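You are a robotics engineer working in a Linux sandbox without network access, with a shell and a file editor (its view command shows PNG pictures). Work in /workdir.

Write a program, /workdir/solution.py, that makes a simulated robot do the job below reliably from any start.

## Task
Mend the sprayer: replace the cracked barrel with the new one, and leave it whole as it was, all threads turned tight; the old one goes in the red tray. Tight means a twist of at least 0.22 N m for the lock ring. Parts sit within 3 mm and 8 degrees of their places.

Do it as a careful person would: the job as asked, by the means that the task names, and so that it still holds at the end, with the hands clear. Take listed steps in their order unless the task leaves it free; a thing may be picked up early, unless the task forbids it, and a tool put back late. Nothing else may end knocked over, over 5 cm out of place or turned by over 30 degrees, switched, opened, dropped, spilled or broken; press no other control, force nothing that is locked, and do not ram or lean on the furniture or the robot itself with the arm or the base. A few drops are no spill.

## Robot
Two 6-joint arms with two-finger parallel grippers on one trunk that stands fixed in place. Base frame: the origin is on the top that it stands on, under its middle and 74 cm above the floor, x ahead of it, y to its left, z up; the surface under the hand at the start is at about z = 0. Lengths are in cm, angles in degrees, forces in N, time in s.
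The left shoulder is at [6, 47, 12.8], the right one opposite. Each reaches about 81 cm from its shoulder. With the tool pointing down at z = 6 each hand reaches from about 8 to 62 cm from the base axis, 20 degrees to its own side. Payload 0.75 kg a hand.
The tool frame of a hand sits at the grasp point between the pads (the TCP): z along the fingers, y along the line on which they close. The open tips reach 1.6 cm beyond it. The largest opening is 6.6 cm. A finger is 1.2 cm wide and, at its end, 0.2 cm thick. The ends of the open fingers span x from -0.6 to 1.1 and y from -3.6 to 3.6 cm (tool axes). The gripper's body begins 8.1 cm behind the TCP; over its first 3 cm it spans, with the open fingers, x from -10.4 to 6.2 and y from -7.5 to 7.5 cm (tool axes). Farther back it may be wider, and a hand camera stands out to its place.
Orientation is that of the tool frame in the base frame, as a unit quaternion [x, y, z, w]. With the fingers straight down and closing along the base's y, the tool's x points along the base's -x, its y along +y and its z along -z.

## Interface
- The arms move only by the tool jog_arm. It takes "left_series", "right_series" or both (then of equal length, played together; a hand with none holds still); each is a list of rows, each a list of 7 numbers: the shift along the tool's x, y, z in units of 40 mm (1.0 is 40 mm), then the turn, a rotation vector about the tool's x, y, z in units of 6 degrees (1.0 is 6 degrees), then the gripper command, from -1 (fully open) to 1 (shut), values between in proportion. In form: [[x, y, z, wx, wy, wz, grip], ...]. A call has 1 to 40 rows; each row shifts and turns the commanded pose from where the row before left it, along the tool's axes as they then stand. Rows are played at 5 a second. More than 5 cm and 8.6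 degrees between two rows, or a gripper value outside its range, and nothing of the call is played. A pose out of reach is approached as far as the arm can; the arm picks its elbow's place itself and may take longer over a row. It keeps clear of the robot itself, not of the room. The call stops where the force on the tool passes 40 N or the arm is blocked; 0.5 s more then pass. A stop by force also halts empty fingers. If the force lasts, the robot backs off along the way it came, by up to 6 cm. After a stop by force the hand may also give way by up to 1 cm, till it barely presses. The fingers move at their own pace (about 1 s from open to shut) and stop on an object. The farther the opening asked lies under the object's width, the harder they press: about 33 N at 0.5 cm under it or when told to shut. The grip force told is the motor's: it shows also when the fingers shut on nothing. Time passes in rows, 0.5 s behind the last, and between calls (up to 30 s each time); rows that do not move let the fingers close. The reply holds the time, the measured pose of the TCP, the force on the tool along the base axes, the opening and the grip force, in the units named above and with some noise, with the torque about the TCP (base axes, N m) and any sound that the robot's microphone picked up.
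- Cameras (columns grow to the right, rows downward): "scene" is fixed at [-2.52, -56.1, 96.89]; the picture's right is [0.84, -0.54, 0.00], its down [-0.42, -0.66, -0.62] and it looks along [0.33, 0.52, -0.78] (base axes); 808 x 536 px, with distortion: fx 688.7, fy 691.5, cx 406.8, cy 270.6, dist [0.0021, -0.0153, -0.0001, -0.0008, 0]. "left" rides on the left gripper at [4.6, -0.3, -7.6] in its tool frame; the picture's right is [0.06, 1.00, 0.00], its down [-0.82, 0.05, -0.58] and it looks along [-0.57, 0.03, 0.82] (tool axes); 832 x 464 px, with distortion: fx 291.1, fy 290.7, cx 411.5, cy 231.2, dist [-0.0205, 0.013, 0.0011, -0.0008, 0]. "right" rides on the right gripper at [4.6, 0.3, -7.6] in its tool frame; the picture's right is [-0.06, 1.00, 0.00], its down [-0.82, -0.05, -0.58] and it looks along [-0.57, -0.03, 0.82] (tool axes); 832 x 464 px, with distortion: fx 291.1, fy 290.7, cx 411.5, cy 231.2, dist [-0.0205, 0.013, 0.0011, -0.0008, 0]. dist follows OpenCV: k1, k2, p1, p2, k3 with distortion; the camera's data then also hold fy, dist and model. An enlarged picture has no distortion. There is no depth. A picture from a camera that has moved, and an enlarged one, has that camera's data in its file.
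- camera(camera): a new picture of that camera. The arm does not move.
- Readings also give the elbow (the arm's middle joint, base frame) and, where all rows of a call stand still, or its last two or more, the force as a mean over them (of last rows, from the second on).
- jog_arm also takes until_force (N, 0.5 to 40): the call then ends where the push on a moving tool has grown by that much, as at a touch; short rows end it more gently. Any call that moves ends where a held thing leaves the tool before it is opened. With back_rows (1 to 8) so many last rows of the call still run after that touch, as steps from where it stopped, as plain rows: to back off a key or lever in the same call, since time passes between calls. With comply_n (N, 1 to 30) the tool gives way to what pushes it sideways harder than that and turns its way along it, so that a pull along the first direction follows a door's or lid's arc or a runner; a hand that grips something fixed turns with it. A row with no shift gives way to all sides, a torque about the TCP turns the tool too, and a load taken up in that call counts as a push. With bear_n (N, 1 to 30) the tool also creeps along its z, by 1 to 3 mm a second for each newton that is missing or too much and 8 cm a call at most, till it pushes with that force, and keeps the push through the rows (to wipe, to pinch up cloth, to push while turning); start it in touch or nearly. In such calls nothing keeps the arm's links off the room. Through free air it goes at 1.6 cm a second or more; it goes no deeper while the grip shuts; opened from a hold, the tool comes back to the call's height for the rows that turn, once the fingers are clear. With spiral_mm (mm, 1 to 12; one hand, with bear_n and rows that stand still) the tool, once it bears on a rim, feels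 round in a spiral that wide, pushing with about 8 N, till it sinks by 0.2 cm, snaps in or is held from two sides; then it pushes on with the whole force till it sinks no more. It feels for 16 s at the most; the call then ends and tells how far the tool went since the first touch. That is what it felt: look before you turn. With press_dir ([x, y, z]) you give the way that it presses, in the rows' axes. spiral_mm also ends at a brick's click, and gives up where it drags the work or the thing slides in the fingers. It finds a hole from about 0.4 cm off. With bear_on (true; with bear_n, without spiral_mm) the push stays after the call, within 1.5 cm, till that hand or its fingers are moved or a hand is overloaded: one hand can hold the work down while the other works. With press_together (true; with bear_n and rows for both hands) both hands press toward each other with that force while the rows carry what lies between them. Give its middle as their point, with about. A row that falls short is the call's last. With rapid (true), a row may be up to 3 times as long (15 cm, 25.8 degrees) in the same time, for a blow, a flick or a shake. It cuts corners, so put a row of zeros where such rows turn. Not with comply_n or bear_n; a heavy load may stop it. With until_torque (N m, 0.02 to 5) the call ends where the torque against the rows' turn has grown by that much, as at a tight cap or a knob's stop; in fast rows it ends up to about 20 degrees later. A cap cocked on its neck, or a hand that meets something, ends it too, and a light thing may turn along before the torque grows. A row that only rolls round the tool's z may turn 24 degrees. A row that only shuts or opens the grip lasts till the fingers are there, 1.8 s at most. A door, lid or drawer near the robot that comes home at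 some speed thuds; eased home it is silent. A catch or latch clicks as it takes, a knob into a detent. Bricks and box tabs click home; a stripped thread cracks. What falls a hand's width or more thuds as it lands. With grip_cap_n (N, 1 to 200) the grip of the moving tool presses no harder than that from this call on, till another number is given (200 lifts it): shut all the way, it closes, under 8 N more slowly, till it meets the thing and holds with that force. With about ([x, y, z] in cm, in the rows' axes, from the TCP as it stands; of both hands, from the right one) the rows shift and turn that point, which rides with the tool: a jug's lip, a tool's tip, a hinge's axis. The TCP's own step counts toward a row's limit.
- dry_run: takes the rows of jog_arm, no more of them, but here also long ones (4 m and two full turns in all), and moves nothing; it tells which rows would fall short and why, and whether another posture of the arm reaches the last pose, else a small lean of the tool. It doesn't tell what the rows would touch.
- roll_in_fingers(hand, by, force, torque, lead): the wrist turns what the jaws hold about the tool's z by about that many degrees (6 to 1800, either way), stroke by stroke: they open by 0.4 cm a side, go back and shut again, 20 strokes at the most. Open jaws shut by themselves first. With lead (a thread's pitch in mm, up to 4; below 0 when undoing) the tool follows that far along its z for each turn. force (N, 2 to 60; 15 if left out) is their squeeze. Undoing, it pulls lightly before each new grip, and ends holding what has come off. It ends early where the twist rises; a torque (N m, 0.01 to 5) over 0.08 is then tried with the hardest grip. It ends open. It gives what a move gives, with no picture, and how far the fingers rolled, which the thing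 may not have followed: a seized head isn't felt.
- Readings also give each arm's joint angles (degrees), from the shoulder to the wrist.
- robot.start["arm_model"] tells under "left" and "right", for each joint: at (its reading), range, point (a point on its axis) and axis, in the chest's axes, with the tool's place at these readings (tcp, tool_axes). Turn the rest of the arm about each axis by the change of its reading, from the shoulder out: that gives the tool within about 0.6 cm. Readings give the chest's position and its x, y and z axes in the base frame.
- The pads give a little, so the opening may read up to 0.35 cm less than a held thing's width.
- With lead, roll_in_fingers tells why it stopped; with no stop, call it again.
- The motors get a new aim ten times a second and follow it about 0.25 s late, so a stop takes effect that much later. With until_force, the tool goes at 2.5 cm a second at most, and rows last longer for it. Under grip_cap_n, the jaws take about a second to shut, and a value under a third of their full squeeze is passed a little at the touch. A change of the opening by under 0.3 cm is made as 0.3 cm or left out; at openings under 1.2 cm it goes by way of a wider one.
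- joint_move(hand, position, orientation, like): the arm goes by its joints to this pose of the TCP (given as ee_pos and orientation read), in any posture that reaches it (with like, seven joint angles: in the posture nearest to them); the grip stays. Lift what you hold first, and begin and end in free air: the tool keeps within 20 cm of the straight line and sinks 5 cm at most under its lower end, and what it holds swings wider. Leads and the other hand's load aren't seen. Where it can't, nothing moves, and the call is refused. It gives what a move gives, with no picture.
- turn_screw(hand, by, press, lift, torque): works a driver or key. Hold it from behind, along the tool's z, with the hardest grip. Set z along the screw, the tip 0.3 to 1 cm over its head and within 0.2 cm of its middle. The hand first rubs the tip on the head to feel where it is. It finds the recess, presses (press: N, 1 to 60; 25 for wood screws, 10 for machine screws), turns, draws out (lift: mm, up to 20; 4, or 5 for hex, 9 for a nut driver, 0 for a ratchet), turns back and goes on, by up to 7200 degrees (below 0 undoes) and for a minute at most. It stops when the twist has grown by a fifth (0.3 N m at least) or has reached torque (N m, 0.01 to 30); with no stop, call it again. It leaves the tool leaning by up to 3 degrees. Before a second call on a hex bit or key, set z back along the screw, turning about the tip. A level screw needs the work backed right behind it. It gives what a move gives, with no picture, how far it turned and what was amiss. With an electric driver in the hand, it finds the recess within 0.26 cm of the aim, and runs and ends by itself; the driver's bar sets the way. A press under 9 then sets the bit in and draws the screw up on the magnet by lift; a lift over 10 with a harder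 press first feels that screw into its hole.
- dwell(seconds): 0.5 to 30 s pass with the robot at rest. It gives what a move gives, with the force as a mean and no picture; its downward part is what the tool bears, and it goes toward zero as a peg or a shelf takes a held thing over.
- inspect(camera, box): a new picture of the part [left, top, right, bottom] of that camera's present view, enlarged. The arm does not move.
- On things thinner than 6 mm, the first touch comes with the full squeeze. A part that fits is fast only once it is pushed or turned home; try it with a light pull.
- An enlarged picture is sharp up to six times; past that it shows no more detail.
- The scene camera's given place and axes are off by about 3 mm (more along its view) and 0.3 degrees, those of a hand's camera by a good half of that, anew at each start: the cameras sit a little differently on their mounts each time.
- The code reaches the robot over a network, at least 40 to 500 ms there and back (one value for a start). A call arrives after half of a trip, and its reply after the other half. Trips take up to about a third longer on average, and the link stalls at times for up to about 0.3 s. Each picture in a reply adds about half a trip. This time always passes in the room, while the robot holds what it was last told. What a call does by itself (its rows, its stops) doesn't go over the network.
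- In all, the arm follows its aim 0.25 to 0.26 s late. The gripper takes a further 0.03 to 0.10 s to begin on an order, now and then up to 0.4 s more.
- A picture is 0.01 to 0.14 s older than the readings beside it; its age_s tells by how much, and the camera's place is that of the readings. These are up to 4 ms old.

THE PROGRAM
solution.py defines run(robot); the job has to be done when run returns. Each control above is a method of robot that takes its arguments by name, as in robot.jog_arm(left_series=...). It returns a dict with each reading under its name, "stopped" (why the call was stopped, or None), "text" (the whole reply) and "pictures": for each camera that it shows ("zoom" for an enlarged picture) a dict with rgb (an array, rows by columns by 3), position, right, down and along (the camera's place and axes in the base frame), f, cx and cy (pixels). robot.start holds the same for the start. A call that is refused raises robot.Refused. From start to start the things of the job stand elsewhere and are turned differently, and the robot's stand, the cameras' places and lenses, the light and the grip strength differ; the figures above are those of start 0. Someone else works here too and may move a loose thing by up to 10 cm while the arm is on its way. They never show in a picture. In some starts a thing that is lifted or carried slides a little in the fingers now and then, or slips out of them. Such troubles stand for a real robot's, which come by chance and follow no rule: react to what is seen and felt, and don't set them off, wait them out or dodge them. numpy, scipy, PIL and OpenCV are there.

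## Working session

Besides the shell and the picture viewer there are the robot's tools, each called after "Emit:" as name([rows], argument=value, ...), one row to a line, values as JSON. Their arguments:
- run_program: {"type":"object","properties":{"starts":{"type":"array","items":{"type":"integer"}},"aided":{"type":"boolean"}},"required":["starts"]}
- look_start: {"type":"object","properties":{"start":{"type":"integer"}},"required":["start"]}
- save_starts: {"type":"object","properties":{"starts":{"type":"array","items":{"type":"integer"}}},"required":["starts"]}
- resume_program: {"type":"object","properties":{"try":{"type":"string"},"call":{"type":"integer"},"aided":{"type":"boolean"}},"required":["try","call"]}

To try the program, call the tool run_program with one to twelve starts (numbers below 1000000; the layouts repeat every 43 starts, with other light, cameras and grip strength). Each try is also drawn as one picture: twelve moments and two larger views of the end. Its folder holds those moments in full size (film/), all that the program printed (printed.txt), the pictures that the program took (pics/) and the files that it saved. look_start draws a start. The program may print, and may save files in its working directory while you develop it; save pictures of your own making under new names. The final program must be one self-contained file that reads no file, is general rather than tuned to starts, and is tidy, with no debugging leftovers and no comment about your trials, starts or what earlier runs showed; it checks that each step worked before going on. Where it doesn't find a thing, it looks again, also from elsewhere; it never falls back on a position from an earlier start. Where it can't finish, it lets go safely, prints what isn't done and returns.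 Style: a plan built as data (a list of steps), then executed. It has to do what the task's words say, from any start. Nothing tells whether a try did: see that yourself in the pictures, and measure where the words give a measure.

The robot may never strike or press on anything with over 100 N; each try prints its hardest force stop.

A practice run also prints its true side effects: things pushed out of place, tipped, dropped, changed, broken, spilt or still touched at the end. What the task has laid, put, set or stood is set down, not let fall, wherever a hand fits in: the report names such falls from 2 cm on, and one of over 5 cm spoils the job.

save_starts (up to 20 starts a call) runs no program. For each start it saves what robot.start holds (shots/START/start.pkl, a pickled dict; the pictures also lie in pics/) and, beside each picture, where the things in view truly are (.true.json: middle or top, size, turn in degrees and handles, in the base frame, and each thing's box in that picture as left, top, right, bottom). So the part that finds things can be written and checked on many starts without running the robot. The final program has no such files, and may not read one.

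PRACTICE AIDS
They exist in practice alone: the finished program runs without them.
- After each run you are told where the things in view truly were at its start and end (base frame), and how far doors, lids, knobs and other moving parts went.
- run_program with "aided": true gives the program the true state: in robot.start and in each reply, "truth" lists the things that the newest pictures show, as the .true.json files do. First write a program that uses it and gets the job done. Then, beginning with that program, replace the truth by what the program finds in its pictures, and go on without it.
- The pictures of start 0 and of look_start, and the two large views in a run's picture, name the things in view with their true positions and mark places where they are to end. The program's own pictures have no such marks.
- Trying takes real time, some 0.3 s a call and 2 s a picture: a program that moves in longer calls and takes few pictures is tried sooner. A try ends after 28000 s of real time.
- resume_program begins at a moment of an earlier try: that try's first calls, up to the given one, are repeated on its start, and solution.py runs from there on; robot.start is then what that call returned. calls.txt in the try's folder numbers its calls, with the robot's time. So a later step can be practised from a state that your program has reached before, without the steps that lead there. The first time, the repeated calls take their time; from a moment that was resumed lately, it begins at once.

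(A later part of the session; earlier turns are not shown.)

```bash
cd /workdir; ls; wc -l src/*.py dev/*.py; cat src/a_geom.py src/b_shapes.py src/c_parts.py
```

```text
dev
pics
runs
shots
solution.py
src
start0
tmp
tools_sheet.py
   110 src/a_geom.py
    94 src/b_shapes.py
   104 src/c_parts.py
   201 src/d_vision.py
   138 src/e_kin.py
   123 src/f_bench.py
   175 src/g_arm.py
   184 src/h_rig.py
   148 src/i_handling.py
   294 src/j_job.py
    12 dev/build.py
    22 dev/cam.py
    11 dev/cl.py
     5 dev/ed.py
    19 dev/fits.py
    34 dev/kin.py
    52 dev/leaf.py
    67 dev/lib0.py
    28 dev/load.py
    83 dev/mock.py
     7 dev/show.py
    14 dev/t1.py
    14 dev/t10.py
    35 dev/t11.py
    22 dev/t12.py
     7 dev/t13.py
    28 dev/t14.py
    12 dev/t2.py
    16 dev/t3.py
    23 dev/t4.py
    10 dev/t5.py
    11 dev/t6.py
    12 dev/t7.py
    17 dev/t8.py
    11 dev/t9.py
   114 dev/tail.py
    78 dev/tune.py
  2335 total
import itertools

import cv2
import numpy as np
from scipy import ndimage
from scipy.spatial.distance import cdist
from scipy.spatial.transform import Rotation

UP = np.array([0.0, 0.0, 1.0])


# ---------------------------------------------------------------- geometry (cm, degrees)

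def vec(*values):
    return np.array(values, float)


def unit(v):
    return v / (np.linalg.norm(v, axis=-1, keepdims=True) + 1e-12)


def length(v):
    return float(np.linalg.norm(v))


def wrap(angle):
    return (angle + 180.0) % 360.0 - 180.0


def turn(rotation_vector):
    return cv2.Rodrigues(np.radians(np.asarray(rotation_vector, float)))[0]


def turn_of(matrix):
    return Rotation.from_matrix(matrix).as_rotvec(degrees=True)


def spin(angle):
    return turn([0, 0, angle])


def bearing(v):
    return float(np.degrees(np.arctan2(v[1], v[0])))


def angle_between(a, b):
    return float(np.degrees(np.arctan2(length(np.cross(a, b)), np.dot(a, b))))


def swing(a, b):
    """The shortest rotation that takes direction a to direction b."""
    return turn(unit(np.cross(a, b)) * angle_between(a, b))


class Pose:
    """A place and a set of axes. `a @ b` chains poses, `a(points)` maps points."""

    def __init__(self, p=(0, 0, 0), R=None):
        self.p = np.array(p, float)
        self.R = np.eye(3) if R is None else R

    def __call__(self, points):
        return np.asarray(points, float) @ self.R.T + self.p

    def __matmul__(self, other):
        return Pose(self(other.p), self.R @ other.R)

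    def inverse(self):
        return Pose(-self.p @ self.R, self.R.T)

    def shifted(self, step):
        return Pose(self.p + step, self.R)

    def raised(self, height):
        return self.shifted(height * UP)

    def turned(self, angle):
        return Pose(self.p, self.R @ spin(angle))

    def backed(self, distance):
        return self.shifted(-distance * self.axis)

    def toward(self, other, share):
        return Pose(self.p + share * (other.p - self.p),
                    turn(share * turn_of(other.R @ self.R.T)) @ self.R)

    def gap(self, other):
        return length(other.p - self.p), length(turn_of(other.R @ self.R.T))

    @property
    def axis(self):
        return self.R[:, 2]

    @property
    def yaw(self):
        return bearing(self.R[:, 0])

    @property
    def tilt(self):
        return angle_between(self.axis, UP)


def standing(x, y, yaw=0.0, z=0.0):
    return Pose((x, y, z), spin(yaw))


def pointing(heading, pitch=90.0, roll=0.0):
    """Tool axes with the fingers toward `heading`, `pitch` below level, the camera underneath."""
    return spin(heading) @ turn([0, pitch + 90, 0]) @ spin(roll)


# ---------------------------------------------------------------- the shapes of things

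class Cone:
    """A solid of revolution from a to b, with a radius at each end."""

    def __init__(self, a, b, ra, rb, paint):
        a, b = vec(*a), vec(*b)
        self.frame = Pose(a, swing(UP, b - a) if length((b - a)[:2]) > 0 else np.eye(3))
        self.height, self.ra, self.rb, self.paint = length(b - a), ra, rb, paint
        self.slope = (rb - ra) / self.height

    def raised(self, height):
        a, b = self.frame.raised(height)([(0, 0, 0), (0, 0, self.height)])
        return Cone(a, b, self.ra, self.rb, self.paint)

    def outline(self, eye, step):
        """Points on the two rims and on the sides as seen from `eye`, and the directions there."""
        points, along = [], []
        for z, radius in ((0.0, self.ra), (self.height, self.rb)):
            a = np.linspace(0, 2 * np.pi, max(8, int(2 * np.pi * radius / step)), endpoint=False)
            points.append(np.c_[radius * np.cos(a), radius * np.sin(a), z + 0 * a])
            along.append(np.c_[-np.sin(a), np.cos(a), 0 * a])
        e = (eye - self.frame.p) @ self.frame.R
        ratio = (self.ra + self.slope * e[2]) / (length(e[:2]) + 1e-9)
        if abs(ratio) < 1:
            count = max(1, int(self.height / step))
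            z = (np.arange(count) + 0.5) * self.height / count
            for a in np.arctan2(e[1], e[0]) + np.arccos(ratio) * vec(-1, 1):
                out = vec(np.cos(a), np.sin(a), 0)
                points.append(np.outer(self.ra + self.slope * z, out) + np.outer(z, UP))
                along.append(np.tile(unit(self.slope * out + UP), (count, 1)))
        return self.frame(np.vstack(points)), np.vstack(along) @ self.frame.R.T

    def depth(self, eye, rays):
        """How far each ray runs from `eye` till it meets the solid."""
        e, d = (eye - self.frame.p) @ self.frame.R, rays @ self.frame.R
        r, dr = self.ra - 0.005 + self.slope * e[2], self.slope * d[:, 2]
        a = d[:, 0] ** 2 + d[:, 1] ** 2 - dr ** 2
        b = d[:, :2] @ e[:2] - r * dr
        with np.errstate(invalid="ignore", divide="ignore"):
            side = (-b - np.sqrt(b * b - a * (e[:2] @ e[:2] - r * r))) / a
            z = e[2] + side * d[:, 2]
            best = np.where((side > 0) & (z >= 0) & (z <= self.height), side, np.inf)
            for z, radius in ((0.0, self.ra), (self.height, self.rb)):
                t = (z - e[2]) / d[:, 2]
                inside = np.hypot(e[0] + t * d[:, 0], e[1] + t * d[:, 1]) < radius - 0.005
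                best = np.where(inside & (t > 0) & (t < best), t, best)
        return best

    def distance(self, points):
        q = (points - self.frame.p) @ self.frame.R
        z = np.clip(q[:, 2], 0, self.height)
        out = np.maximum(np.hypot(q[:, 0], q[:, 1]) - self.ra - self.slope * z, 0)
        return np.hypot(out, q[:, 2] - z)


class Block:
    """A box between two corners."""

    def __init__(self, low, high, paint):
        self.low, self.high, self.paint = vec(*low), vec(*high), paint

    def outline(self, eye, step):
        points, along = [], []
        for k, direction in enumerate(np.eye(3)):
            size = self.high[k] - self.low[k]
            run = np.arange(step / 2, max(size, step), step).clip(0, size)
            for corner in itertools.product(*zip(self.low, self.high)):
                if corner[k] == self.low[k]:
                    points.append(vec(*corner) + np.outer(run, direction))
                    along.append(np.tile(direction, (len(run), 1)))
        return np.vstack(points), np.vstack(along)

    def depth(self, eye, rays):
        with np.errstate(invalid="ignore", divide="ignore"):
            a, b = (self.low + 0.005 - eye) / rays, (self.high - 0.005 - eye) / rays
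        enter, leave = np.minimum(a, b).max(axis=1), np.maximum(a, b).min(axis=1)
        return np.where((enter > 0) & (enter < leave), enter, np.inf)

    def distance(self, points):
        return np.linalg.norm(points - points.clip(self.low, self.high), axis=1)


def lathe(paint, *profile):
    """Upright cones through (height, radius) pairs; two pairs at one height make a step."""
    return [Cone((0, 0, z0), (0, 0, z1), r0, r1, paint)
            for (z0, r0), (z1, r1) in zip(profile, profile[1:]) if z1 > z0]


def distance_to(shape, pose, points):
    local = (points - pose.p) @ pose.R
    return np.min([solid.distance(local) for solid in shape], axis=0)


PAINTS = {  # tones (see View), counted from the table's
    "table": (0.0, 0.0, 0.0),
    "cream": (0.08, 0.05, -0.08),
    "frosted": (0.04, -0.02, -0.05),
    "black": (-0.47, 0.04, -0.02),
    "orange": (-0.06, 0.72, -0.38),
    "yellow": (0.0, 0.1, -1.0),
    "brass": (-0.16, 0.27, -0.8),
    "blue": (-0.28, -0.3, 0.42),
    "brown": (-0.33, 0.26, -0.36),
    "maroon": (-0.4, 0.3, 0.0),
    "red": (-0.18, 0.9, 0.0),
}
PAD = vec(0.15, 0, 0.8)  # where the fingers take a part, in the tool's axes
PAINT_NAMES = list(PAINTS)
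PAINT_TONES = np.array(list(PAINTS.values()))


class Thing:
    """Something on the table. Its shape stands on the origin of its own frame."""

    def __init__(self, name, shape, paint, height, radius, yaws=(0,)):
        self.name, self.shape, self.paint, self.yaws = name, shape, paint, yaws
        self.height, self.radius, self.middle = height, radius, height / 2 * UP

    def ways_to_rest(self, x, y):
        return [standing(x, y, yaw) for yaw in self.yaws]


class Part(Thing):
    """A round part of the pump. `seat` is the height of its foot in the sprayer, `mouth` that of
    the rim it goes past. `holds` gives, for each lean of the fingers from its axis, the height
    at which they take it. `width` is the opening read when it is held."""

    def __init__(self, name, shape, paint, height, seat, mouth, holds, width, squeeze):
        super().__init__(name, shape, paint, height, max(solid.ra for solid in shape))
        self.seat, self.mouth, self.holds, self.width, self.squeeze = seat, mouth, holds, width, squeeze
        ends = min(0.7 * self.radius, height / 2)
        self.balls = np.array([(0, 0, z, self.radius) for z in np.linspace(ends, height - ends, 4)])

    def grasp(self, lean=0, roll=0):
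        """The tool's pose in the part's frame."""
        R = pointing(0, 90 - lean, roll)
        return Pose(self.holds[lean] * UP - R @ PAD, R)

    def resting(self, x, y, tilt=0.0, yaw=0.0):
        """On the table with its middle over (x, y): upright, lying (tilt 90) or upside down."""
        R = spin(yaw) @ turn([0, tilt, 0])
        level = (self.radius + self.width / 2) / 2 if abs(tilt) == 90 else self.height / 2
        return Pose(vec(x, y, level) - R @ self.middle, R)

    def ways_to_rest(self, x, y):
        lying = [self.resting(x, y, 90, yaw) for yaw in np.arange(0, 360, 22.5)]
        return [self.resting(x, y), self.resting(x, y, 180)] + lying


def barrel(name, paint):
    shape = (lathe("maroon", (0, 1.45), (0.3, 1.45))
             + lathe(paint, (0.3, 1.44), (8.55, 1.44), (8.55, 1.95), (8.85, 1.95), (8.85, 1.5), (10.6, 1.5))
             + lathe("black", (10.6, 1.08), (10.62, 1.08)))
    holds = {0: 10.1, 15: 10.25, 25: 10.35, 45: 5.0, 55: 5.2, 65: 5.5, 75: 5.8, 125: 5.0}
    return Part(name, shape, paint, 10.6, seat=7.3, mouth=15.8, holds=holds, width=2.75, squeeze=200)


OLD_BARREL = barrel("cracked barrel", "brown")
NEW_BARREL = barrel("new barrel", "blue")
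RING = Part("lock ring", lathe("black", (0, 2.72), (1.8, 2.72), (1.8, 2.05), (2.6, 2.05)), "black", 2.6,
            seat=14.6, mouth=17.9, holds={0: 1.25, 35: 1.2, 55: 1.2, 125: 1.0, 145: 1.0},
            width=5.25, squeeze=200)
PLUNGER = Part("plunger",
               lathe("orange", (0, 1.05), (0.65, 1.05)) + lathe("cream", (0.65, 0.47), (7.1, 0.47))
               + lathe("orange", (7.1, 1.42), (8.65, 1.42), (9.0, 1.27)), "orange", 9.0,
               seat=10.9, mouth=17.9, holds={0: 7.95, 45: 8.0, 55: 8.0, 65: 8.0, 75: 8.0, 125: 7.9},
               width=2.68, squeeze=200)
CUP = Part("dosing cup", lathe("frosted", (0, 2.5), (4.1, 2.19)), "frosted", 4.1,
           seat=16.5, mouth=19.9, holds={0: 1.9, 35: 2.0, 45: 2.0, 55: 2.0, 125: 2.0, 135: 2.0},
           width=4.65, squeeze=10)
ASSEMBLED = [OLD_BARREL, RING, PLUNGER, CUP]

# The sprayer's handle points along its x.
HANDLE_BAR = vec(8.85, 0.0, 9.3)
HANDLE = [
    Cone((2.6, 0, 13.55), (7.65, 0, 13.55), 0.8, 0.8, "black"),
    Cone((7.65, 0, 13.45), (8.75, 0, 12.25), 0.8, 0.8, "black"),
    Cone((8.85, 0, 6.0), (8.85, 0, 12.25), 0.8, 0.8, "black"),
]
BODY = (lathe("black", (0, 4.9), (0.65, 4.9))
        + lathe("cream", (0.65, 5.3), (9.4, 5.3), (10.6, 5.03), (11.6, 3.9), (12.5, 2.6))
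        + lathe("black", (12.5, 2.83), (14.4, 2.83), (14.4, 2.1), (15.8, 2.1))
        + [Block((4.56, -0.7, 14.3), (7.86, 0.7, 14.76), "orange"),
           Cone((-2.6, 0, 13.55), (-7.6, 0, 13.55), 0.51, 0.51, "black"),
           Cone((-7.6, 0, 13.55), (-8.9, 0, 13.55), 0.64, 0.64, "brass"),
           Cone((-8.9, 0, 13.55), (-9.75, 0, 13.55), 0.64, 0.23, "brass"),
           Cone((0, -2.7, 13.5), (0, -3.5, 13.5), 0.45, 0.45, "yellow"),
           Cone((0, -3.5, 13.5), (0, -3.9, 13.5), 0.72, 0.72, "yellow")])
SPRAYER = Thing("sprayer", BODY + HANDLE, "black", 24.0, 5.3, yaws=range(0, 360, 20))
TRAY = Thing("red tray",
             [Block((-5, -6, 0), (5, 6, 2.4), "red"), Block((-3.5, -7.5, 0), (3.5, 7.5, 2.4), "red")]
             + [Cone((x, y, 0), (x, y, 2.4), 1.5, 1.5, "red") for x in (-3.5, 3.5) for y in (-6, 6)],
             "red", 2.4, 5.0, yaws=range(0, 180, 15))
TRAY_FLOOR = 0.4
HANDLE_WIDTH = 1.4
THREAD_PITCH, THREAD_TURN = 0.3, 720
```

```bash
cd /workdir; cat src/d_vision.py src/e_kin.py
```

```text
# ---------------------------------------------------------------- seeing

class View:
    """A picture with its camera. Colours are kept as tones: brightness, redness and blueness
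    on a log scale, so that steps between two paints depend little on the light."""

    def __init__(self, picture, correction=Pose()):
        axes = np.array([picture["right"], picture["down"], picture["along"]], float).T
        self.pose = correction @ Pose(picture["position"], Rotation.from_matrix(axes).as_matrix())
        self.focus = vec(picture["f"], picture.get("fy", picture["f"]))
        self.centre = vec(picture["cx"], picture["cy"])
        self.lens = np.array(picture.get("dist", np.zeros(5)), float)
        self.rgb = np.asarray(picture["rgb"])
        self.size = vec(self.rgb.shape[1], self.rgb.shape[0])
        self.blocked_at = np.full(self.rgb.shape[:2], 1e3, np.float32)
        smooth = cv2.GaussianBlur(self.rgb.astype(np.float32), (0, 0), 0.9)
        r, g, b = cv2.split(np.log(smooth + 14))
        self.tones = cv2.merge([0.45 * np.log(smooth.mean(axis=2) + 14), r - g, b - g])

    def bend(self, flat):
        k1, k2, p1, p2, k3 = self.lens
        x, y = flat[..., 0], flat[..., 1]
        rr = np.minimum(x * x + y * y, 4.0)
        gain = 1 + rr * (k1 + rr * (k2 + rr * k3))
        return np.stack([x * gain + 2 * p1 * x * y + p2 * (rr + 2 * x * x),
                         y * gain + 2 * p2 * x * y + p1 * (rr + 2 * y * y)], axis=-1)

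    def project(self, points):
        q = (np.asarray(points, float) - self.pose.p) @ self.pose.R
        flat = (q[..., :2] / np.maximum(q[..., 2:], 0.05)).clip(-4, 4)
        return self.bend(flat) * self.focus + self.centre

    def rays(self, pixels):
        bent = (np.asarray(pixels, float) - self.centre) / self.focus
        flat = bent
        for _ in range(4 if self.lens.any() else 0):
            flat = flat + 0.9 * (bent - self.bend(flat))
        return unit(np.concatenate([flat, np.ones_like(flat[..., :1])], axis=-1) @ self.pose.R.T)

    def scale(self, point):
        """Pixels to the centimetre at that point."""
        return self.focus[0] / max((point - self.pose.p) @ self.pose.axis, 1.0)

    def shows(self, points):
        """Which points are in the picture and not behind the robot."""
        pixels = self.project(points)
        inside = ((pixels > 2) & (pixels < self.size - 3)).all(axis=-1)
        at = np.where(inside[..., None], pixels, 0).astype(int)
        return inside & (np.linalg.norm(points - self.pose.p, axis=-1) < self.blocked_at[at[..., 1], at[..., 0]])

    def sample(self, pixels):
        """Tones at a table of pixels (rows, columns, 2)."""
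        return cv2.remap(self.tones, pixels.astype(np.float32), None, cv2.INTER_LINEAR,
                         borderMode=cv2.BORDER_REPLICATE)

    def block_by_balls(self, balls):
        ranges = np.linalg.norm(balls[:, :3] - self.pose.p, axis=1)
        for k in np.argsort(-ranges):
            centre, radius = balls[k, :3], balls[k, 3]
            if (centre - self.pose.p) @ self.pose.axis > 2 * radius:
                cv2.circle(self.blocked_at, self.project(centre).astype(int).tolist(),
                           int(radius * self.scale(centre)) + 1, float(ranges[k] + radius), -1)

    def block_by_hull(self, points):
        hull = cv2.convexHull(self.project(points).astype(np.int32))
        cv2.fillConvexPoly(self.blocked_at, hull, 0.0)
        cv2.polylines(self.blocked_at, [hull], True, 0.0, int(0.025 * self.focus[0]))


def cast(placed, eye, rays):
    """Depth and paint of what each ray meets first, among (shape, pose) pairs."""
    nearest, paints = np.full(len(rays), np.inf), np.zeros(len(rays), int)
    for shape, pose in placed:
        start, directions = (eye - pose.p) @ pose.R, rays @ pose.R
        for solid in shape:
            depths = solid.depth(start, directions)
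            paints[depths < nearest] = PAINT_NAMES.index(solid.paint)
            nearest = np.minimum(nearest, depths)
    return nearest, paints


class Edges:
    """Where a shape at a pose would show a step of colour in a view, and what step.
    `others` are placed shapes that may hide it or lie behind it."""

    def __init__(self, view, shape, pose, others=(), step=0.25):
        eye, own = view.pose.p, [(shape, pose)]
        outlines = [solid.outline((eye - pose.p) @ pose.R, step) for solid in shape]
        points, along = (np.vstack(column) for column in zip(*outlines))
        world = pose(points)
        reach = np.linalg.norm(world - eye, axis=1)
        front = cast(own, eye, unit(world - eye))[0] > reach - 0.06
        points, along, world, reach = points[front], along[front], world[front], reach[front]
        pixels = view.project(world)
        normals = unit(view.project(world + 0.01 * along @ pose.R.T) - pixels)[:, ::-1] * (-1, 1)
        aside = max(1.5, 0.08 * view.scale(pose.p))
        rays = view.rays(np.vstack([pixels + aside * normals, pixels - aside * normals]))
        depths, paints = (a.reshape(2, -1) for a in cast(own, eye, rays))
        self.possible = max(1, int((paints[0] != paints[1]).sum()))
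        other_depths, other_paints = (a.reshape(2, -1) for a in cast(others, eye, rays))
        paints = np.where(np.isinf(depths), other_paints, paints)
        keep = (paints[0] != paints[1]) & (other_depths > reach - 0.5).all(axis=0) & view.shows(world)
        self.points, self.pixels, self.normals = points[keep], pixels[keep], normals[keep]
        change = PAINT_TONES[paints[0, keep]] - PAINT_TONES[paints[1, keep]]
        self.strength = np.linalg.norm(change, axis=1).clip(0.1, 0.6)
        self.either_way = self.strength < 0.15
        self.change = unit(change)

    def __len__(self):
        return len(self.points)

    @property
    def share(self):
        return min(1.0, len(self) / self.possible)

    def match(self, difference):
        """How well tone differences (edges, cases, 3) agree with the steps that are expected."""
        along = np.einsum("eck,ek->ec", difference, self.change)
        size = np.linalg.norm(difference, axis=2)
        return np.where(self.either_way[:, None], size, 2 * along - size) / self.strength[:, None]

    def best_shift(self, view, radius):
        """The shift of the whole outline, within `radius` pixels, that fits the picture best."""
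        gap = max(1.5, radius / 9)
        line = gap * np.arange(-int(radius / gap + 0.01), int(radius / gap + 0.01) + 1)
        shifts = np.stack(np.meshgrid(line, line), axis=-1).reshape(-1, 2)
        at, out = self.pixels[:, None] + shifts, (gap + 0.5) * self.normals[:, None]
        match = (2 * self.match(view.sample(at + out) - view.sample(at - out))).clip(0, 1)
        scores = np.average(match, axis=0, weights=self.strength)
        return shifts[scores.argmax()], float(scores.max())

    def offsets(self, view, radius, width):
        """For each point, how far along its normal the likeliest step lies, and how clear it is."""
        gap = width / 3
        count = int(radius / gap) + 1
        line = np.arange(-count - 3, count + 4) * gap
        tones = view.sample(self.pixels[:, None] + line[:, None] * self.normals[:, None])
        line = line[3:-3]
        broad = self.match(tones[:, 6:] - tones[:, :-6])
        sharp = self.match(tones[:, 4:-2] - tones[:, 2:-4])
        liking = np.sqrt(broad.clip(0, 1) * sharp.clip(0, None)) * np.exp(-0.5 * (line / radius) ** 2)
        best = liking[:, 1:-1].argmax(axis=1) + 1
        rows = np.arange(len(self))
        before, peak, after = (sharp[rows, best + k] for k in (-1, 0, 1))
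        nudge = (0.5 * (after - before) / np.maximum(2 * peak - before - after, 1e-6)).clip(-1, 1)
        return line[best] + gap * nudge, (2.5 * broad[rows, best]).clip(0, 1)


class Fit:
    """A pose found in a picture: `share` of the outline is in sight, `quality` of that is borne out."""

    def __init__(self, pose, quality=0.0, share=0.0):
        self.pose, self.quality, self.share = pose, quality, share
        self.merit = quality * min(1.0, 0.4 + share)

    def __bool__(self):
        return self.merit > 0.5 and self.share > 0.3


def fit_outline(view, shape, guess, pivot, freedom, radius, others=()):
    """Draw a shape's outline onto the picture's edges, from a guess that may be `radius` off.
    `freedom` is how far the guess is trusted: level shift, height, tilt and yaw about `pivot`."""
    level, height, tilt, yaw = freedom
    trust = np.diag(1 / vec(level, level, height, tilt, tilt, yaw) ** 2)

    def posed(x):
        R = turn(x[3:])
        return Pose(pivot + x[:3] + R @ (guess.p - pivot), R @ guess.R)

    x = np.zeros(6)
    stages = [("shift", radius)] + [("shift", radius / 3)] * (radius > 2) + [("draw", r) for r in (3, 2, 1.4, 1)]
    for kind, reach in stages:
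        edges = Edges(view, shape, posed(x), others)
        if len(edges) < 12:
            return Fit(posed(x))
        scale = view.scale(posed(x)(edges.points).mean(axis=0))
        tight = max(1.2, 0.07 * scale)
        if kind == "shift":
            shift = edges.best_shift(view, reach * scale)[0]
            offsets, clear = edges.normals @ shift, np.ones(len(edges))
            noise, softnesses = 0.15 * reach * scale, [1e3]
        else:
            offsets, clear = edges.offsets(view, 2 * reach * tight, max(1.5, 0.05 * scale))
            noise, softnesses = 0.5 * reach * tight, np.geomspace(2, 0.7, 5) * reach * tight
        goals = edges.pixels + offsets[:, None] * edges.normals

        def misses(x):
            return ((goals - view.project(posed(x)(edges.points))) * edges.normals).sum(axis=1)

        miss = misses(x)
        slope = np.array([(miss - misses(x + 0.01 * e)) / 0.01 for e in np.eye(6)]).T
        for round_, softness in enumerate(softnesses):
            left = miss - slope @ change if round_ else miss
            weight = clear / (1 + (left / softness) ** 2) ** 2 * 30 / len(edges) / noise ** 2
            change = np.linalg.solve(slope.T @ (weight[:, None] * slope) + trust,
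                                     slope.T @ (weight * miss) - trust @ x)
        x = x + change
    borne = clear * (np.abs(misses(x)) < 1.3 * tight)
    return Fit(posed(x), float(np.average(borne, weights=edges.strength + 0.2)), edges.share)


# ---------------------------------------------------------------- the robot's build

SHOULDERS = {"left": vec(6, 47, 12.8), "right": vec(6, -47, 12.8)}
MIRRORS = {"left": vec(-1, 1, 1, -1, 1, -1), "right": np.ones(6)}
UPPER_ARM, FOREARM, HAND, ELBOW_BEND = 30.59, 30.0, 19.98, 11.25
JOINT_LOW, JOINT_HIGH = vec(-120, -95, 26, -165, -98, -168), vec(120, 64, 165, 165, 120, 168)
OPEN = 6.6
CAMERA_PLACE = vec(4.6, 0, -7.6)

# Balls (x, y, z, radius) that cover the gripper, in its tool frame; a finger's y counts from its pad.
FINGER_BALLS = np.array([(0.1, 0.2, 1.1, 0.6), (0, 0.4, -0.2, 0.85), (0, 0.8, -1.8, 1.15),
                         (0, 1.3, -3.7, 1.6), (0, 2.0, -6.2, 2.2)])
PALM_BALLS = np.array([(4.4, 0, -8.8, 1.9), (-8.0, 0, -10.4, 3.0), (-4.5, 0, -11.5, 2.4), (0, 0, -14.0, 3.6),
                       (0, 0, -18.0, 3.6)] + [(0, y, -10.4, 3.2) for y in (-4.8, 0, 4.8)])
# What a finger and its mount hide from the hand's camera.
FINGER_HULLS = [np.array([(0.7, 0, 1.6), (-0.6, 0, 1.6), (0.7, 0.2, 1.6), (1.45, 3.0, -3.6),
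                          (-2.0, 0.5, -6.5), (-2.0, 3.0, -6.5)]),
                np.array([(1.85, 1.8, -3.8), (1.85, 6.5, -3.8), (-2.0, 1.8, -6.5), (-2.0, 7.0, -6.5)])]
# The edge of a finger as that camera sees it.
FINGER_EDGE = np.array([(1.18, 2.06, -1.0), (0.88, 0.05, 1.6), (-0.1, 0, 1.6), (-0.62, 0, -1.5)])
# The camera post between the arms, and the arms' feet.
TRUNK = [Cone((0, 0, 0), (0, 0, 9.5), 5.3, 4.2, "black"), Cone((0, 0, 8), (-16.5, 0, 56.5), 3.0, 3.0, "black"),
         Cone((-15.5, 0, 56), (-12.5, 0, 73), 4.0, 8.0, "black")]
for _foot in SHOULDERS.values():
    TRUNK += [Cone(_foot * (1, 1, 0), _foot * (1, 1, 0.7), 11.5, 5.0, "black"),
              Block(_foot * (1, 1, 0) - (21, 5.5, 0), _foot * (1, 1, 0) + (0, 5.5, 4.5), "black")]


def mount_error(view, opening):
    """How far a hand's camera sits off its given place, by where the dark fingers show in its view
    (taken in the tool's axes). None if they don't stand out."""
    along = np.tile(np.diff(FINGER_EDGE, axis=0), (8, 1))
    points = np.tile(FINGER_EDGE[:-1], (8, 1)) + np.linspace(0.12, 0.88, 8).repeat(3)[:, None] * along + (0, opening / 2, 0)
    points, along = np.vstack([points, points * (1, -1, 1)]), np.vstack([along, along * (-1, 1, -1)])
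    normals = unit(view.project(points + 0.01 * along) - view.project(points))[:, ::-1] * (-1, 1)
    error = np.zeros(3)
    for step, count, gap in ((0.15, 6, 3.0), (0.05, 3, 1.5), (0.015, 3, 1.0)):
        trials = error + step * np.array(list(itertools.product(range(-count, count + 1), repeat=3)))
        pixels = view.project(points - trials[:, None])
        steps = (view.sample(pixels + gap * normals) - view.sample(pixels - gap * normals))[..., 0]
        scores = np.sqrt(steps.clip(0)).mean(axis=1)
        error = trials[scores.argmax()]
    return error if scores.max() > 0.33 else None


def about(axis, angles):
    """Rotations about y (axis 1) or z (axis 2), one for each angle."""
    i, j = (axis + 1) % 3, (axis + 2) % 3
    R = np.tile(np.eye(3), (len(angles), 1, 1))
    R[:, i, i] = R[:, j, j] = np.cos(np.radians(angles))
    R[:, j, i] = np.sin(np.radians(angles))
    R[:, i, j] = -R[:, j, i]
    return R


def links(side, postures):
    """Top of the upper arm, elbow, wrist, TCP and tool axes for rows of six joint angles."""
    q = np.atleast_2d(postures).T
    swung = about(2, q[0])
    top = SHOULDERS[side] + UPPER_ARM * (swung @ about(1, q[1]))[:, :, 2]
    elbow = SHOULDERS[side] + UPPER_ARM * (swung @ about(1, q[1] + ELBOW_BEND))[:, :, 2]
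    forearm = swung @ about(1, q[1] + q[2])
    wrist = elbow + FOREARM * forearm[:, :, 2]
    axes = forearm @ about(2, q[3]) @ about(1, q[4]) @ about(2, q[5])
    return top, elbow, wrist, wrist + HAND * axes[:, :, 2], axes


def tool_at(side, posture):
    tcp, axes = links(side, posture)[3:]
    return Pose(tcp[0], axes[0])


def posture_for(side, tool, near=None):
    """Joint angles that reach a pose, or None. Of the wrist's two ways it takes the one
    with the forearm rolled least, or the one nearest to `near`."""
    wrist = tool.p - HAND * tool.axis - SHOULDERS[side]
    cosine = (wrist @ wrist - UPPER_ARM ** 2 - FOREARM ** 2) / (2 * UPPER_ARM * FOREARM)
    if abs(cosine) > 1:
        return None
    bend = np.arccos(cosine)
    lean = (np.arctan2(length(wrist[:2]), wrist[2])
            - np.arctan2(FOREARM * np.sin(bend), UPPER_ARM + FOREARM * np.cos(bend)))
    arm = vec(bearing(wrist), np.degrees(lean) - ELBOW_BEND, np.degrees(bend) + ELBOW_BEND)
    M = (spin(arm[0]) @ turn([0, arm[1] + arm[2], 0])).T @ tool.R
    hand = vec(bearing(M[:, 2]), np.degrees(np.arccos(np.clip(M[2, 2], -1, 1))), bearing(M[2] * (-1, 1, 0)))
    if abs(wrap(hand[0] - (0 if near is None else near[3]))) > 90:
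        hand = wrap(hand * (1, -1, 1) + (180, 0, 180))
    posture = np.r_[arm, hand]
    return posture if (posture > JOINT_LOW).all() and (posture < JOINT_HIGH).all() else None


def postures_for(side, tools):
    """The postures through a row of poses, or None if one is out of reach or near the wrist's dead point."""
    postures = []
    for tool in tools:
        posture = posture_for(side, tool, postures[-1] if postures else None)
        if posture is None or abs(posture[4]) < 18 or postures and posture[4] * postures[0][4] < 0:
            return None
        postures.append(posture)
    return np.array(postures)


def strain(postures):
    """How near a row of postures comes to the joints' limits, and how twisted it is."""
    margins = np.minimum(postures - JOINT_LOW, JOINT_HIGH - postures)
    return float(((15 - margins).clip(0).sum(axis=1) / 10 + np.abs(postures[:, 3:6:2]).sum(axis=1) / 300).max())


def lifted(side, posture, height, drawn_in):
    """A posture with the hand at least so high, and drawn toward the shoulder as far as that takes."""
    tool = tool_at(side, posture)
    inward = unit((SHOULDERS[side] - tool.p) * (1, 1, 0))
    for distance in range(drawn_in, 32, 2):
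        found = posture_for(side, tool.raised(max(0, height - tool.p[2])).shifted(distance * inward), posture)
        if found is not None:
            return found
    return posture


def between(a, b):
    """Postures on the straight line from one to another, about 2 cm of the tool's way apart."""
    return np.linspace(a, b, int(np.abs((b - a) / (2.5, 2.5, 3, 6, 6, 10)).max()) + 2)


def arm_balls(side, postures, opening, load=()):
    """Balls that cover the arm in each posture: the fingers first, then the load, then the rest."""
    top, elbow, wrist, tcp, axes = links(side, postures)
    finger = FINGER_BALLS + (0, opening / 2, 0, 0)
    local = np.vstack([finger, finger * (1, -1, 1, 1), np.reshape(load, (-1, 4)), PALM_BALLS])
    hand = tcp[:, None] + local[:, :3] @ axes.transpose(0, 2, 1)
    shares = np.linspace(0, 1, 7)[None, :, None]
    forearm = wrist[:, None] + shares * (elbow - wrist)[:, None]
    upper = top[:, None] + shares * (SHOULDERS[side] - top)[:, None]
    centres = np.concatenate([hand, forearm, upper], axis=1)
    radii = np.r_[local[:, 3], 3.6, 4.4, 4.4, 3.8, 3.8, 4.4, 5.4, 4.6, [3.6] * 6]
    return np.concatenate([centres, np.broadcast_to(radii[:, None], centres.shape[:2] + (1,))], axis=2)
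```

```bash
cd /workdir; cat src/f_bench.py src/g_arm.py
```

```text
# ---------------------------------------------------------------- what is known of the table

CORNER = vec(-10, -75, 0)
GRID = CORNER + np.stack(np.meshgrid(np.arange(86), np.arange(151), [0], indexing="ij"), axis=-1)[:, :, 0]
GRID_X, GRID_Y = GRID[..., 0], GRID[..., 1]
TABLE_TOP = (GRID_X > -7) & (GRID_X < 61) & (GRID_Y > -68)
UNSEEN, BARE, CLUTTER, WHITE = range(4)
GROUND_HEIGHTS = vec(2.5, 0.0, 4.4, 9.0)
LEAFLET_SLOPE, LEAFLET_HEIGHT, HEADROOM = 1.8, 27.5, 42


def cells(points):
    """Indices of the grid cells under some points."""
    at = np.rint(np.asarray(points)[..., :2] - CORNER[:2]).astype(int)
    return at[..., 0].clip(0, GRID.shape[0] - 1), at[..., 1].clip(0, GRID.shape[1] - 1)


def best(fits, count=1):
    return sorted(fits, key=lambda fit: -fit.merit)[:count]


class Bench:
    """The places of the things of the job, the heights of the parts `fitted` in the sprayer, and a map
    of whatever else is on the table. Behind `back`, past the farthest thing, leaflets may lean."""

    def __init__(self):
        self.places = {}
        self.fitted = {part: part.seat for part in ASSEMBLED}
        self.charts = {"scene": np.zeros(GRID_X.shape, int), "hand": np.zeros(GRID_X.shape, int)}
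        self.back = 35.0
        self.redraw()

    def shape(self, thing):
        if thing is SPRAYER:
            return SPRAYER.shape + [solid.raised(height) for part, height in self.fitted.items() for solid in part.shape]
        return thing.shape

    def placed(self, *but):
        return [(self.shape(thing), pose) for thing, pose in self.places.items() if thing not in but]

    def note(self, thing, pose):
        self.places[thing] = pose
        far = pose(thing.middle)[0] + thing.radius + 2.5
        if far > self.back + 0.5:
            self.back = far
            self.redraw()

    def open_ground(self, view):
        """The cells that a view shows from high enough, with no known thing before them."""
        rays = unit(GRID - view.pose.p)
        covered = np.isfinite(cast(self.placed() + [(TRUNK, Pose())], view.pose.p, rays.reshape(-1, 3))[0])
        covered = ndimage.binary_dilation(covered.reshape(GRID_X.shape), np.ones((3, 3)), 2)
        return view.shows(GRID) & (rays[..., 2] < -0.45) & ~covered

    def table_tone(self, view):
        """The tones of the bare table in a view, or None if too little of it shows."""
        middle = self.open_ground(view) & TABLE_TOP & (GRID_X < self.back) & (GRID_Y > -30)
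        return np.median(view.sample(view.project(GRID))[middle], axis=0) if middle.sum() > 80 else None

    def chart(self, view, source):
        table = self.table_tone(view)
        if table is None:
            return
        bright, red, blue = np.moveaxis(cv2.medianBlur(view.sample(view.project(GRID)) - table, 3), -1, 0)
        tint = np.hypot(red, blue)
        white = (tint < 0.25) & (bright > 0.02) & (bright + 2 * red > 0.11)
        bare = (tint < 0.06) & (bright > -0.3) & ~white
        solid = ndimage.binary_opening(~bare, np.ones((2, 2)))
        seen = self.open_ground(view)
        self.charts[source][seen] = np.where(solid, np.where(white, WHITE, CLUTTER), BARE)[seen]
        self.redraw()

    def redraw(self):
        self.ground = np.where(self.charts["scene"] != UNSEEN, self.charts["scene"], self.charts["hand"])
        self.ground[(self.ground == WHITE) & (GRID_X > self.back)] = CLUTTER
        heights = np.maximum(GROUND_HEIGHTS[self.ground], (LEAFLET_SLOPE * (GRID_X - self.back)).clip(0, LEAFLET_HEIGHT))
        heights[~TABLE_TOP & (GRID_X > 0)] = HEADROOM
        self.room = ndimage.distance_transform_edt(np.arange(HEADROOM) + 0.5 > heights[..., None]) - 0.5
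        usable = TABLE_TOP & (GRID_X <= self.back)
        self.bare_within = ndimage.distance_transform_edt(usable & (self.ground == BARE))
        self.free_within = ndimage.distance_transform_edt(usable & (self.ground <= BARE))

    def distances(self, points, but=()):
        """How far each point is from the known things and the robot's trunk."""
        flat = points.reshape(-1, 3)
        each = [distance_to(shape, pose, flat) for shape, pose in self.placed(*but) + [(TRUNK, Pose())]]
        return np.min(each, axis=0).reshape(points.shape[:-1])

    def room_at(self, points):
        """How far each point is from the table and from what is only charted."""
        at = np.moveaxis(points - CORNER - 0.5 * UP, -1, 0)
        return np.minimum(ndimage.map_coordinates(self.room, at, order=1, mode="nearest"), points[..., 2])

    def hunt(self, view, thing):
        """Search a whole view for a thing: where its colour shows, in every way that it can rest."""
        shape, others, table = self.shape(thing), self.placed(thing), self.table_tone(view)
        if table is None:
            return Fit(Pose())
        paint, spots = vec(*PAINTS[thing.paint]), []
        for height in {thing.ways_to_rest(0, 0)[k](thing.middle)[2] for k in (0, -1)}:
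            tones = view.sample(view.project(GRID + height * UP)) - table
            alike = np.linalg.norm((tones - paint) * (0.7, 1, 1), axis=2) < 0.1 + 0.35 * length(paint)
            alike &= np.linalg.norm(tones - cv2.blur(tones, (25, 25)), axis=2) > 0.08
            alike &= view.shows(GRID + height * UP) & TABLE_TOP & (GRID_X < 54)
            mass = cv2.GaussianBlur(alike.astype(np.float32), (0, 0), 2.0)
            peaks = np.argwhere((mass == ndimage.maximum_filter(mass, 5)) & (mass > 0.07))
            spots += [(mass[i, j], height, GRID[i, j]) for i, j in peaks]

        def trial(pose):
            edges = Edges(view, shape, pose, others, step=0.6)
            if len(edges) < 10:
                return Fit(pose)
            return Fit(pose, edges.best_shift(view, 4.0 * view.scale(pose(thing.middle)))[1], edges.share)

        choices = [[pose for pose in thing.ways_to_rest(*spot[:2]) if abs(pose(thing.middle)[2] - height) < 0.1]
                   for _, height, spot in sorted(spots, key=lambda case: -case[0])[:40]]
        choices.sort(key=lambda poses: -max(trial(pose).merit for pose in poses[::5]))
        trials = best([trial(pose) for poses in choices[:6] for pose in poses], 6)
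        fits = [fit_outline(view, shape, fit.pose, fit.pose(thing.middle), (4, 0.4, 1.5, 15), 4.0, others)
                for fit in trials]
        return best(fits + [Fit(Pose())])[0]


# ---------------------------------------------------------------- moving an arm

JOINT_DOUBT = vec(0.6, 0.6, 0.8, 1.5, 1.5, 3.5)
FAST, BRISK, SLOW, CREEP = 4.0, 2.5, 1.2, 0.4  # cm a row


class Trouble(Exception):
    """Something didn't go as meant."""


class Arm:
    """One arm. Its joints are truly off their readings by `errors`, which it learns from what its
    camera sees; all poses given to it and by it are true ones. `hold` is the pose of `load`
    in the tool's axes."""

    def __init__(self, robot, side, readings):
        self.robot, self.side, self.readings = robot, side, readings
        self.shoulder = SHOULDERS[side]
        self.errors, self.doubt = np.zeros(6), np.diag(JOINT_DOUBT ** 2)
        self.opening = OPEN
        self.load, self.hold = None, None
        self.mount_error = None
        self.camera_view(robot.start["pictures"][side])

    def read(self, name):
        return self.readings[f"{self.side}_{name}"]

    @property
    def posture(self):
        return np.delete(self.read("joint angles"), 2) * MIRRORS[self.side] + self.errors

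    @property
    def pose_as_read(self):
        return Pose(self.read("ee_pos"), Rotation.from_quat(self.read("orientation")).as_matrix())

    @property
    def pose(self):
        return self.pose_as_read @ self.error_in(self.posture)

    @property
    def twist(self):
        """The torque that the hand feels against a positive roll."""
        return -float(np.dot(self.read("moment"), self.pose.axis))

    def error_in(self, posture):
        return tool_at(self.side, posture - self.errors).inverse() @ tool_at(self.side, posture)

    def reach_to(self, points):
        return np.linalg.norm((points - self.shoulder)[..., :2], axis=-1)

    def balls(self, postures, opening=None):
        load = []
        if isinstance(self.load, Part):
            load = np.c_[self.hold(self.load.balls[:, :3]), self.load.balls[:, 3]]
        opening = self.read("grip_width") if opening is None else opening
        return arm_balls(self.side, postures, opening, load)

    def camera_view(self, picture):
        """A picture of this hand's camera, taken just now, with the camera in its true place."""
        view = View(picture, self.pose_as_read.inverse())
        if self.mount_error is None and self.load is None:
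            self.mount_error = mount_error(view, self.read("grip_width"))
        view.pose = self.pose @ view.pose.shifted(0 if self.mount_error is None else self.mount_error)
        return view

    def learn(self, seen, true, doubts):
        """Correct the joint errors by a pose that was seen and is known within `doubts`.
        Returns the change that this makes to everything that the hand's camera saw."""
        def offset(a, b):
            return np.r_[b.p - a.p, turn_of(b.R @ a.R.T)]

        before, posture = self.pose, self.posture
        relative = tool_at(self.side, posture).inverse() @ seen
        slope = np.array([offset(seen, tool_at(self.side, posture + e) @ relative) for e in np.eye(6)]).T
        doubt = self.doubt + np.diag((0.15 * JOINT_DOUBT) ** 2)
        gain = doubt @ slope.T @ np.linalg.inv(slope @ doubt @ slope.T + np.diag(np.square(doubts)))
        self.errors = self.errors + gain @ offset(seen, true)
        self.doubt = doubt - gain @ slope @ doubt
        return self.pose @ before.inverse()

    def call(self, control, **arguments):
        try:
            reply = getattr(self.robot, control)(**arguments)
        except self.robot.Refused as refusal:
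            raise Trouble(f"a move of the {self.side} arm was refused: {refusal}")
        self.readings.update(reply)
        return reply["stopped"]

    def jog(self, steps, **options):
        """Play steps (shift and turn, in the tool's axes). Returns whether a stop that was asked for came."""
        grip = 1 - 2 * self.opening / OPEN
        rows = [[*map(float, np.divide(step, (4, 4, 4, 6, 6, 6))), grip] for step in steps]
        for first in range(0, len(rows), 40):
            stopped = self.call("jog_arm", **{f"{self.side}_series": rows[first:first + 40]}, **options)
            if stopped and "until_torque" in options and "torque" in stopped:
                return True
            if stopped:
                raise Trouble(f"the {self.side} arm was stopped: {stopped}")
        return False

    def glide(self, path, pace):
        """Go through poses (as they would be read), easing in and out."""
        efforts = np.cumsum([0] + [max(shift / pace, angle / 7.5, 1e-4) for shift, angle in map(Pose.gap, path, path[1:])])
        count = int(efforts[-1] + 2.6) if efforts[-1] > 0.5 else 1
        speeds = np.minimum(1, 0.4 * np.minimum(np.arange(count) + 1, count - np.arange(count)))
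        marks = np.interp(efforts[-1] * np.cumsum(speeds) / speeds.sum(), efforts, np.arange(len(path)))
        poses = path[:1] + [path[int(mark)].toward(path[int(np.ceil(mark))], mark % 1) for mark in marks]
        steps = [a.inverse() @ b for a, b in zip(poses, poses[1:])]
        self.jog([np.r_[step.p, turn_of(step.R)] for step in steps])

    def move(self, goal, pace=SLOW):
        """Go straight to a pose nearby."""
        posture = posture_for(self.side, goal, self.posture)
        self.glide([self.pose_as_read, goal @ self.error_in(self.posture if posture is None else posture).inverse()], pace)

    def settle(self, goal, within, pace=SLOW, tries=6):
        """Go to a pose, and go on correcting till the soft joints have got there."""
        before = None
        for _ in range(tries):
            miss = goal.p - self.pose.p
            if length(miss * (1, 1, 0.6)) < within and self.pose.gap(goal)[1] < 0.4 + 4 * within:
                return
            stuck = np.zeros(3) if before is None else (miss * before > 0.7 * before ** 2) & (np.abs(before) < 0.6)
            self.move(goal.shifted(stuck * miss.clip(-0.25, 0.25)), pace)
            before = miss

    def follow(self, corners, pace):
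        """Go by straight lines between postures. Where the wrist passes its dead point, rows won't do."""
        path = []
        for a, b in zip(corners, corners[1:]):
            if a[4] * b[4] > 0 and min(abs(a[4]), abs(b[4])) > 12:
                path += [tool_at(self.side, posture - self.errors) for posture in between(a, b)]
                continue
            if path:
                self.glide(path, pace)
            path, aim = [], tool_at(self.side, b - self.errors).raised(0.8)
            stopped = self.call("joint_move", hand=self.side, position=aim.p.tolist(),
                                orientation=Rotation.from_matrix(aim.R).as_quat().tolist(),
                                like=np.insert((b - self.errors) * MIRRORS[self.side], 2, 0).tolist())
            if stopped:
                raise Trouble(f"the {self.side} arm was stopped: {stopped}")
        if path:
            self.glide(path, pace)

    def roll(self, angle, rate=20.0, **options):
        count = max(1, int(np.ceil(abs(angle) / rate)))
        return self.jog([(0, 0, 0, 0, 0, angle / count)] * count, **options)

    def bear(self, force, seconds, way=-UP, **options):
        """Creep one way for so long, pushing no harder than `force`. Returns how far the hand went."""
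        start = self.pose
        self.jog([np.zeros(6)] * int(5 * seconds), bear_n=force, press_dir=(way @ start.R).tolist(), **options)
        return float((self.pose.p - start.p) @ way)

    def sink(self, depth, force):
        """Go down till something bears the hand, by about `depth` at the most."""
        while depth > 0:
            seconds = np.clip(1.0 + depth / (0.4 * force), 1.2, 4.0)
            gone = self.bear(force, seconds)
            depth -= gone
            if gone < 0.08 * force * seconds:
                return

    def open(self, opening=OPEN):
        self.opening = opening
        self.jog([np.zeros(6)])

    def shut(self, force):
        self.opening = 0.0
        self.jog([np.zeros(6)] * 2, grip_cap_n=force)

    def grips(self, width):
        return abs(self.read("grip_width") - width) < 0.3
```

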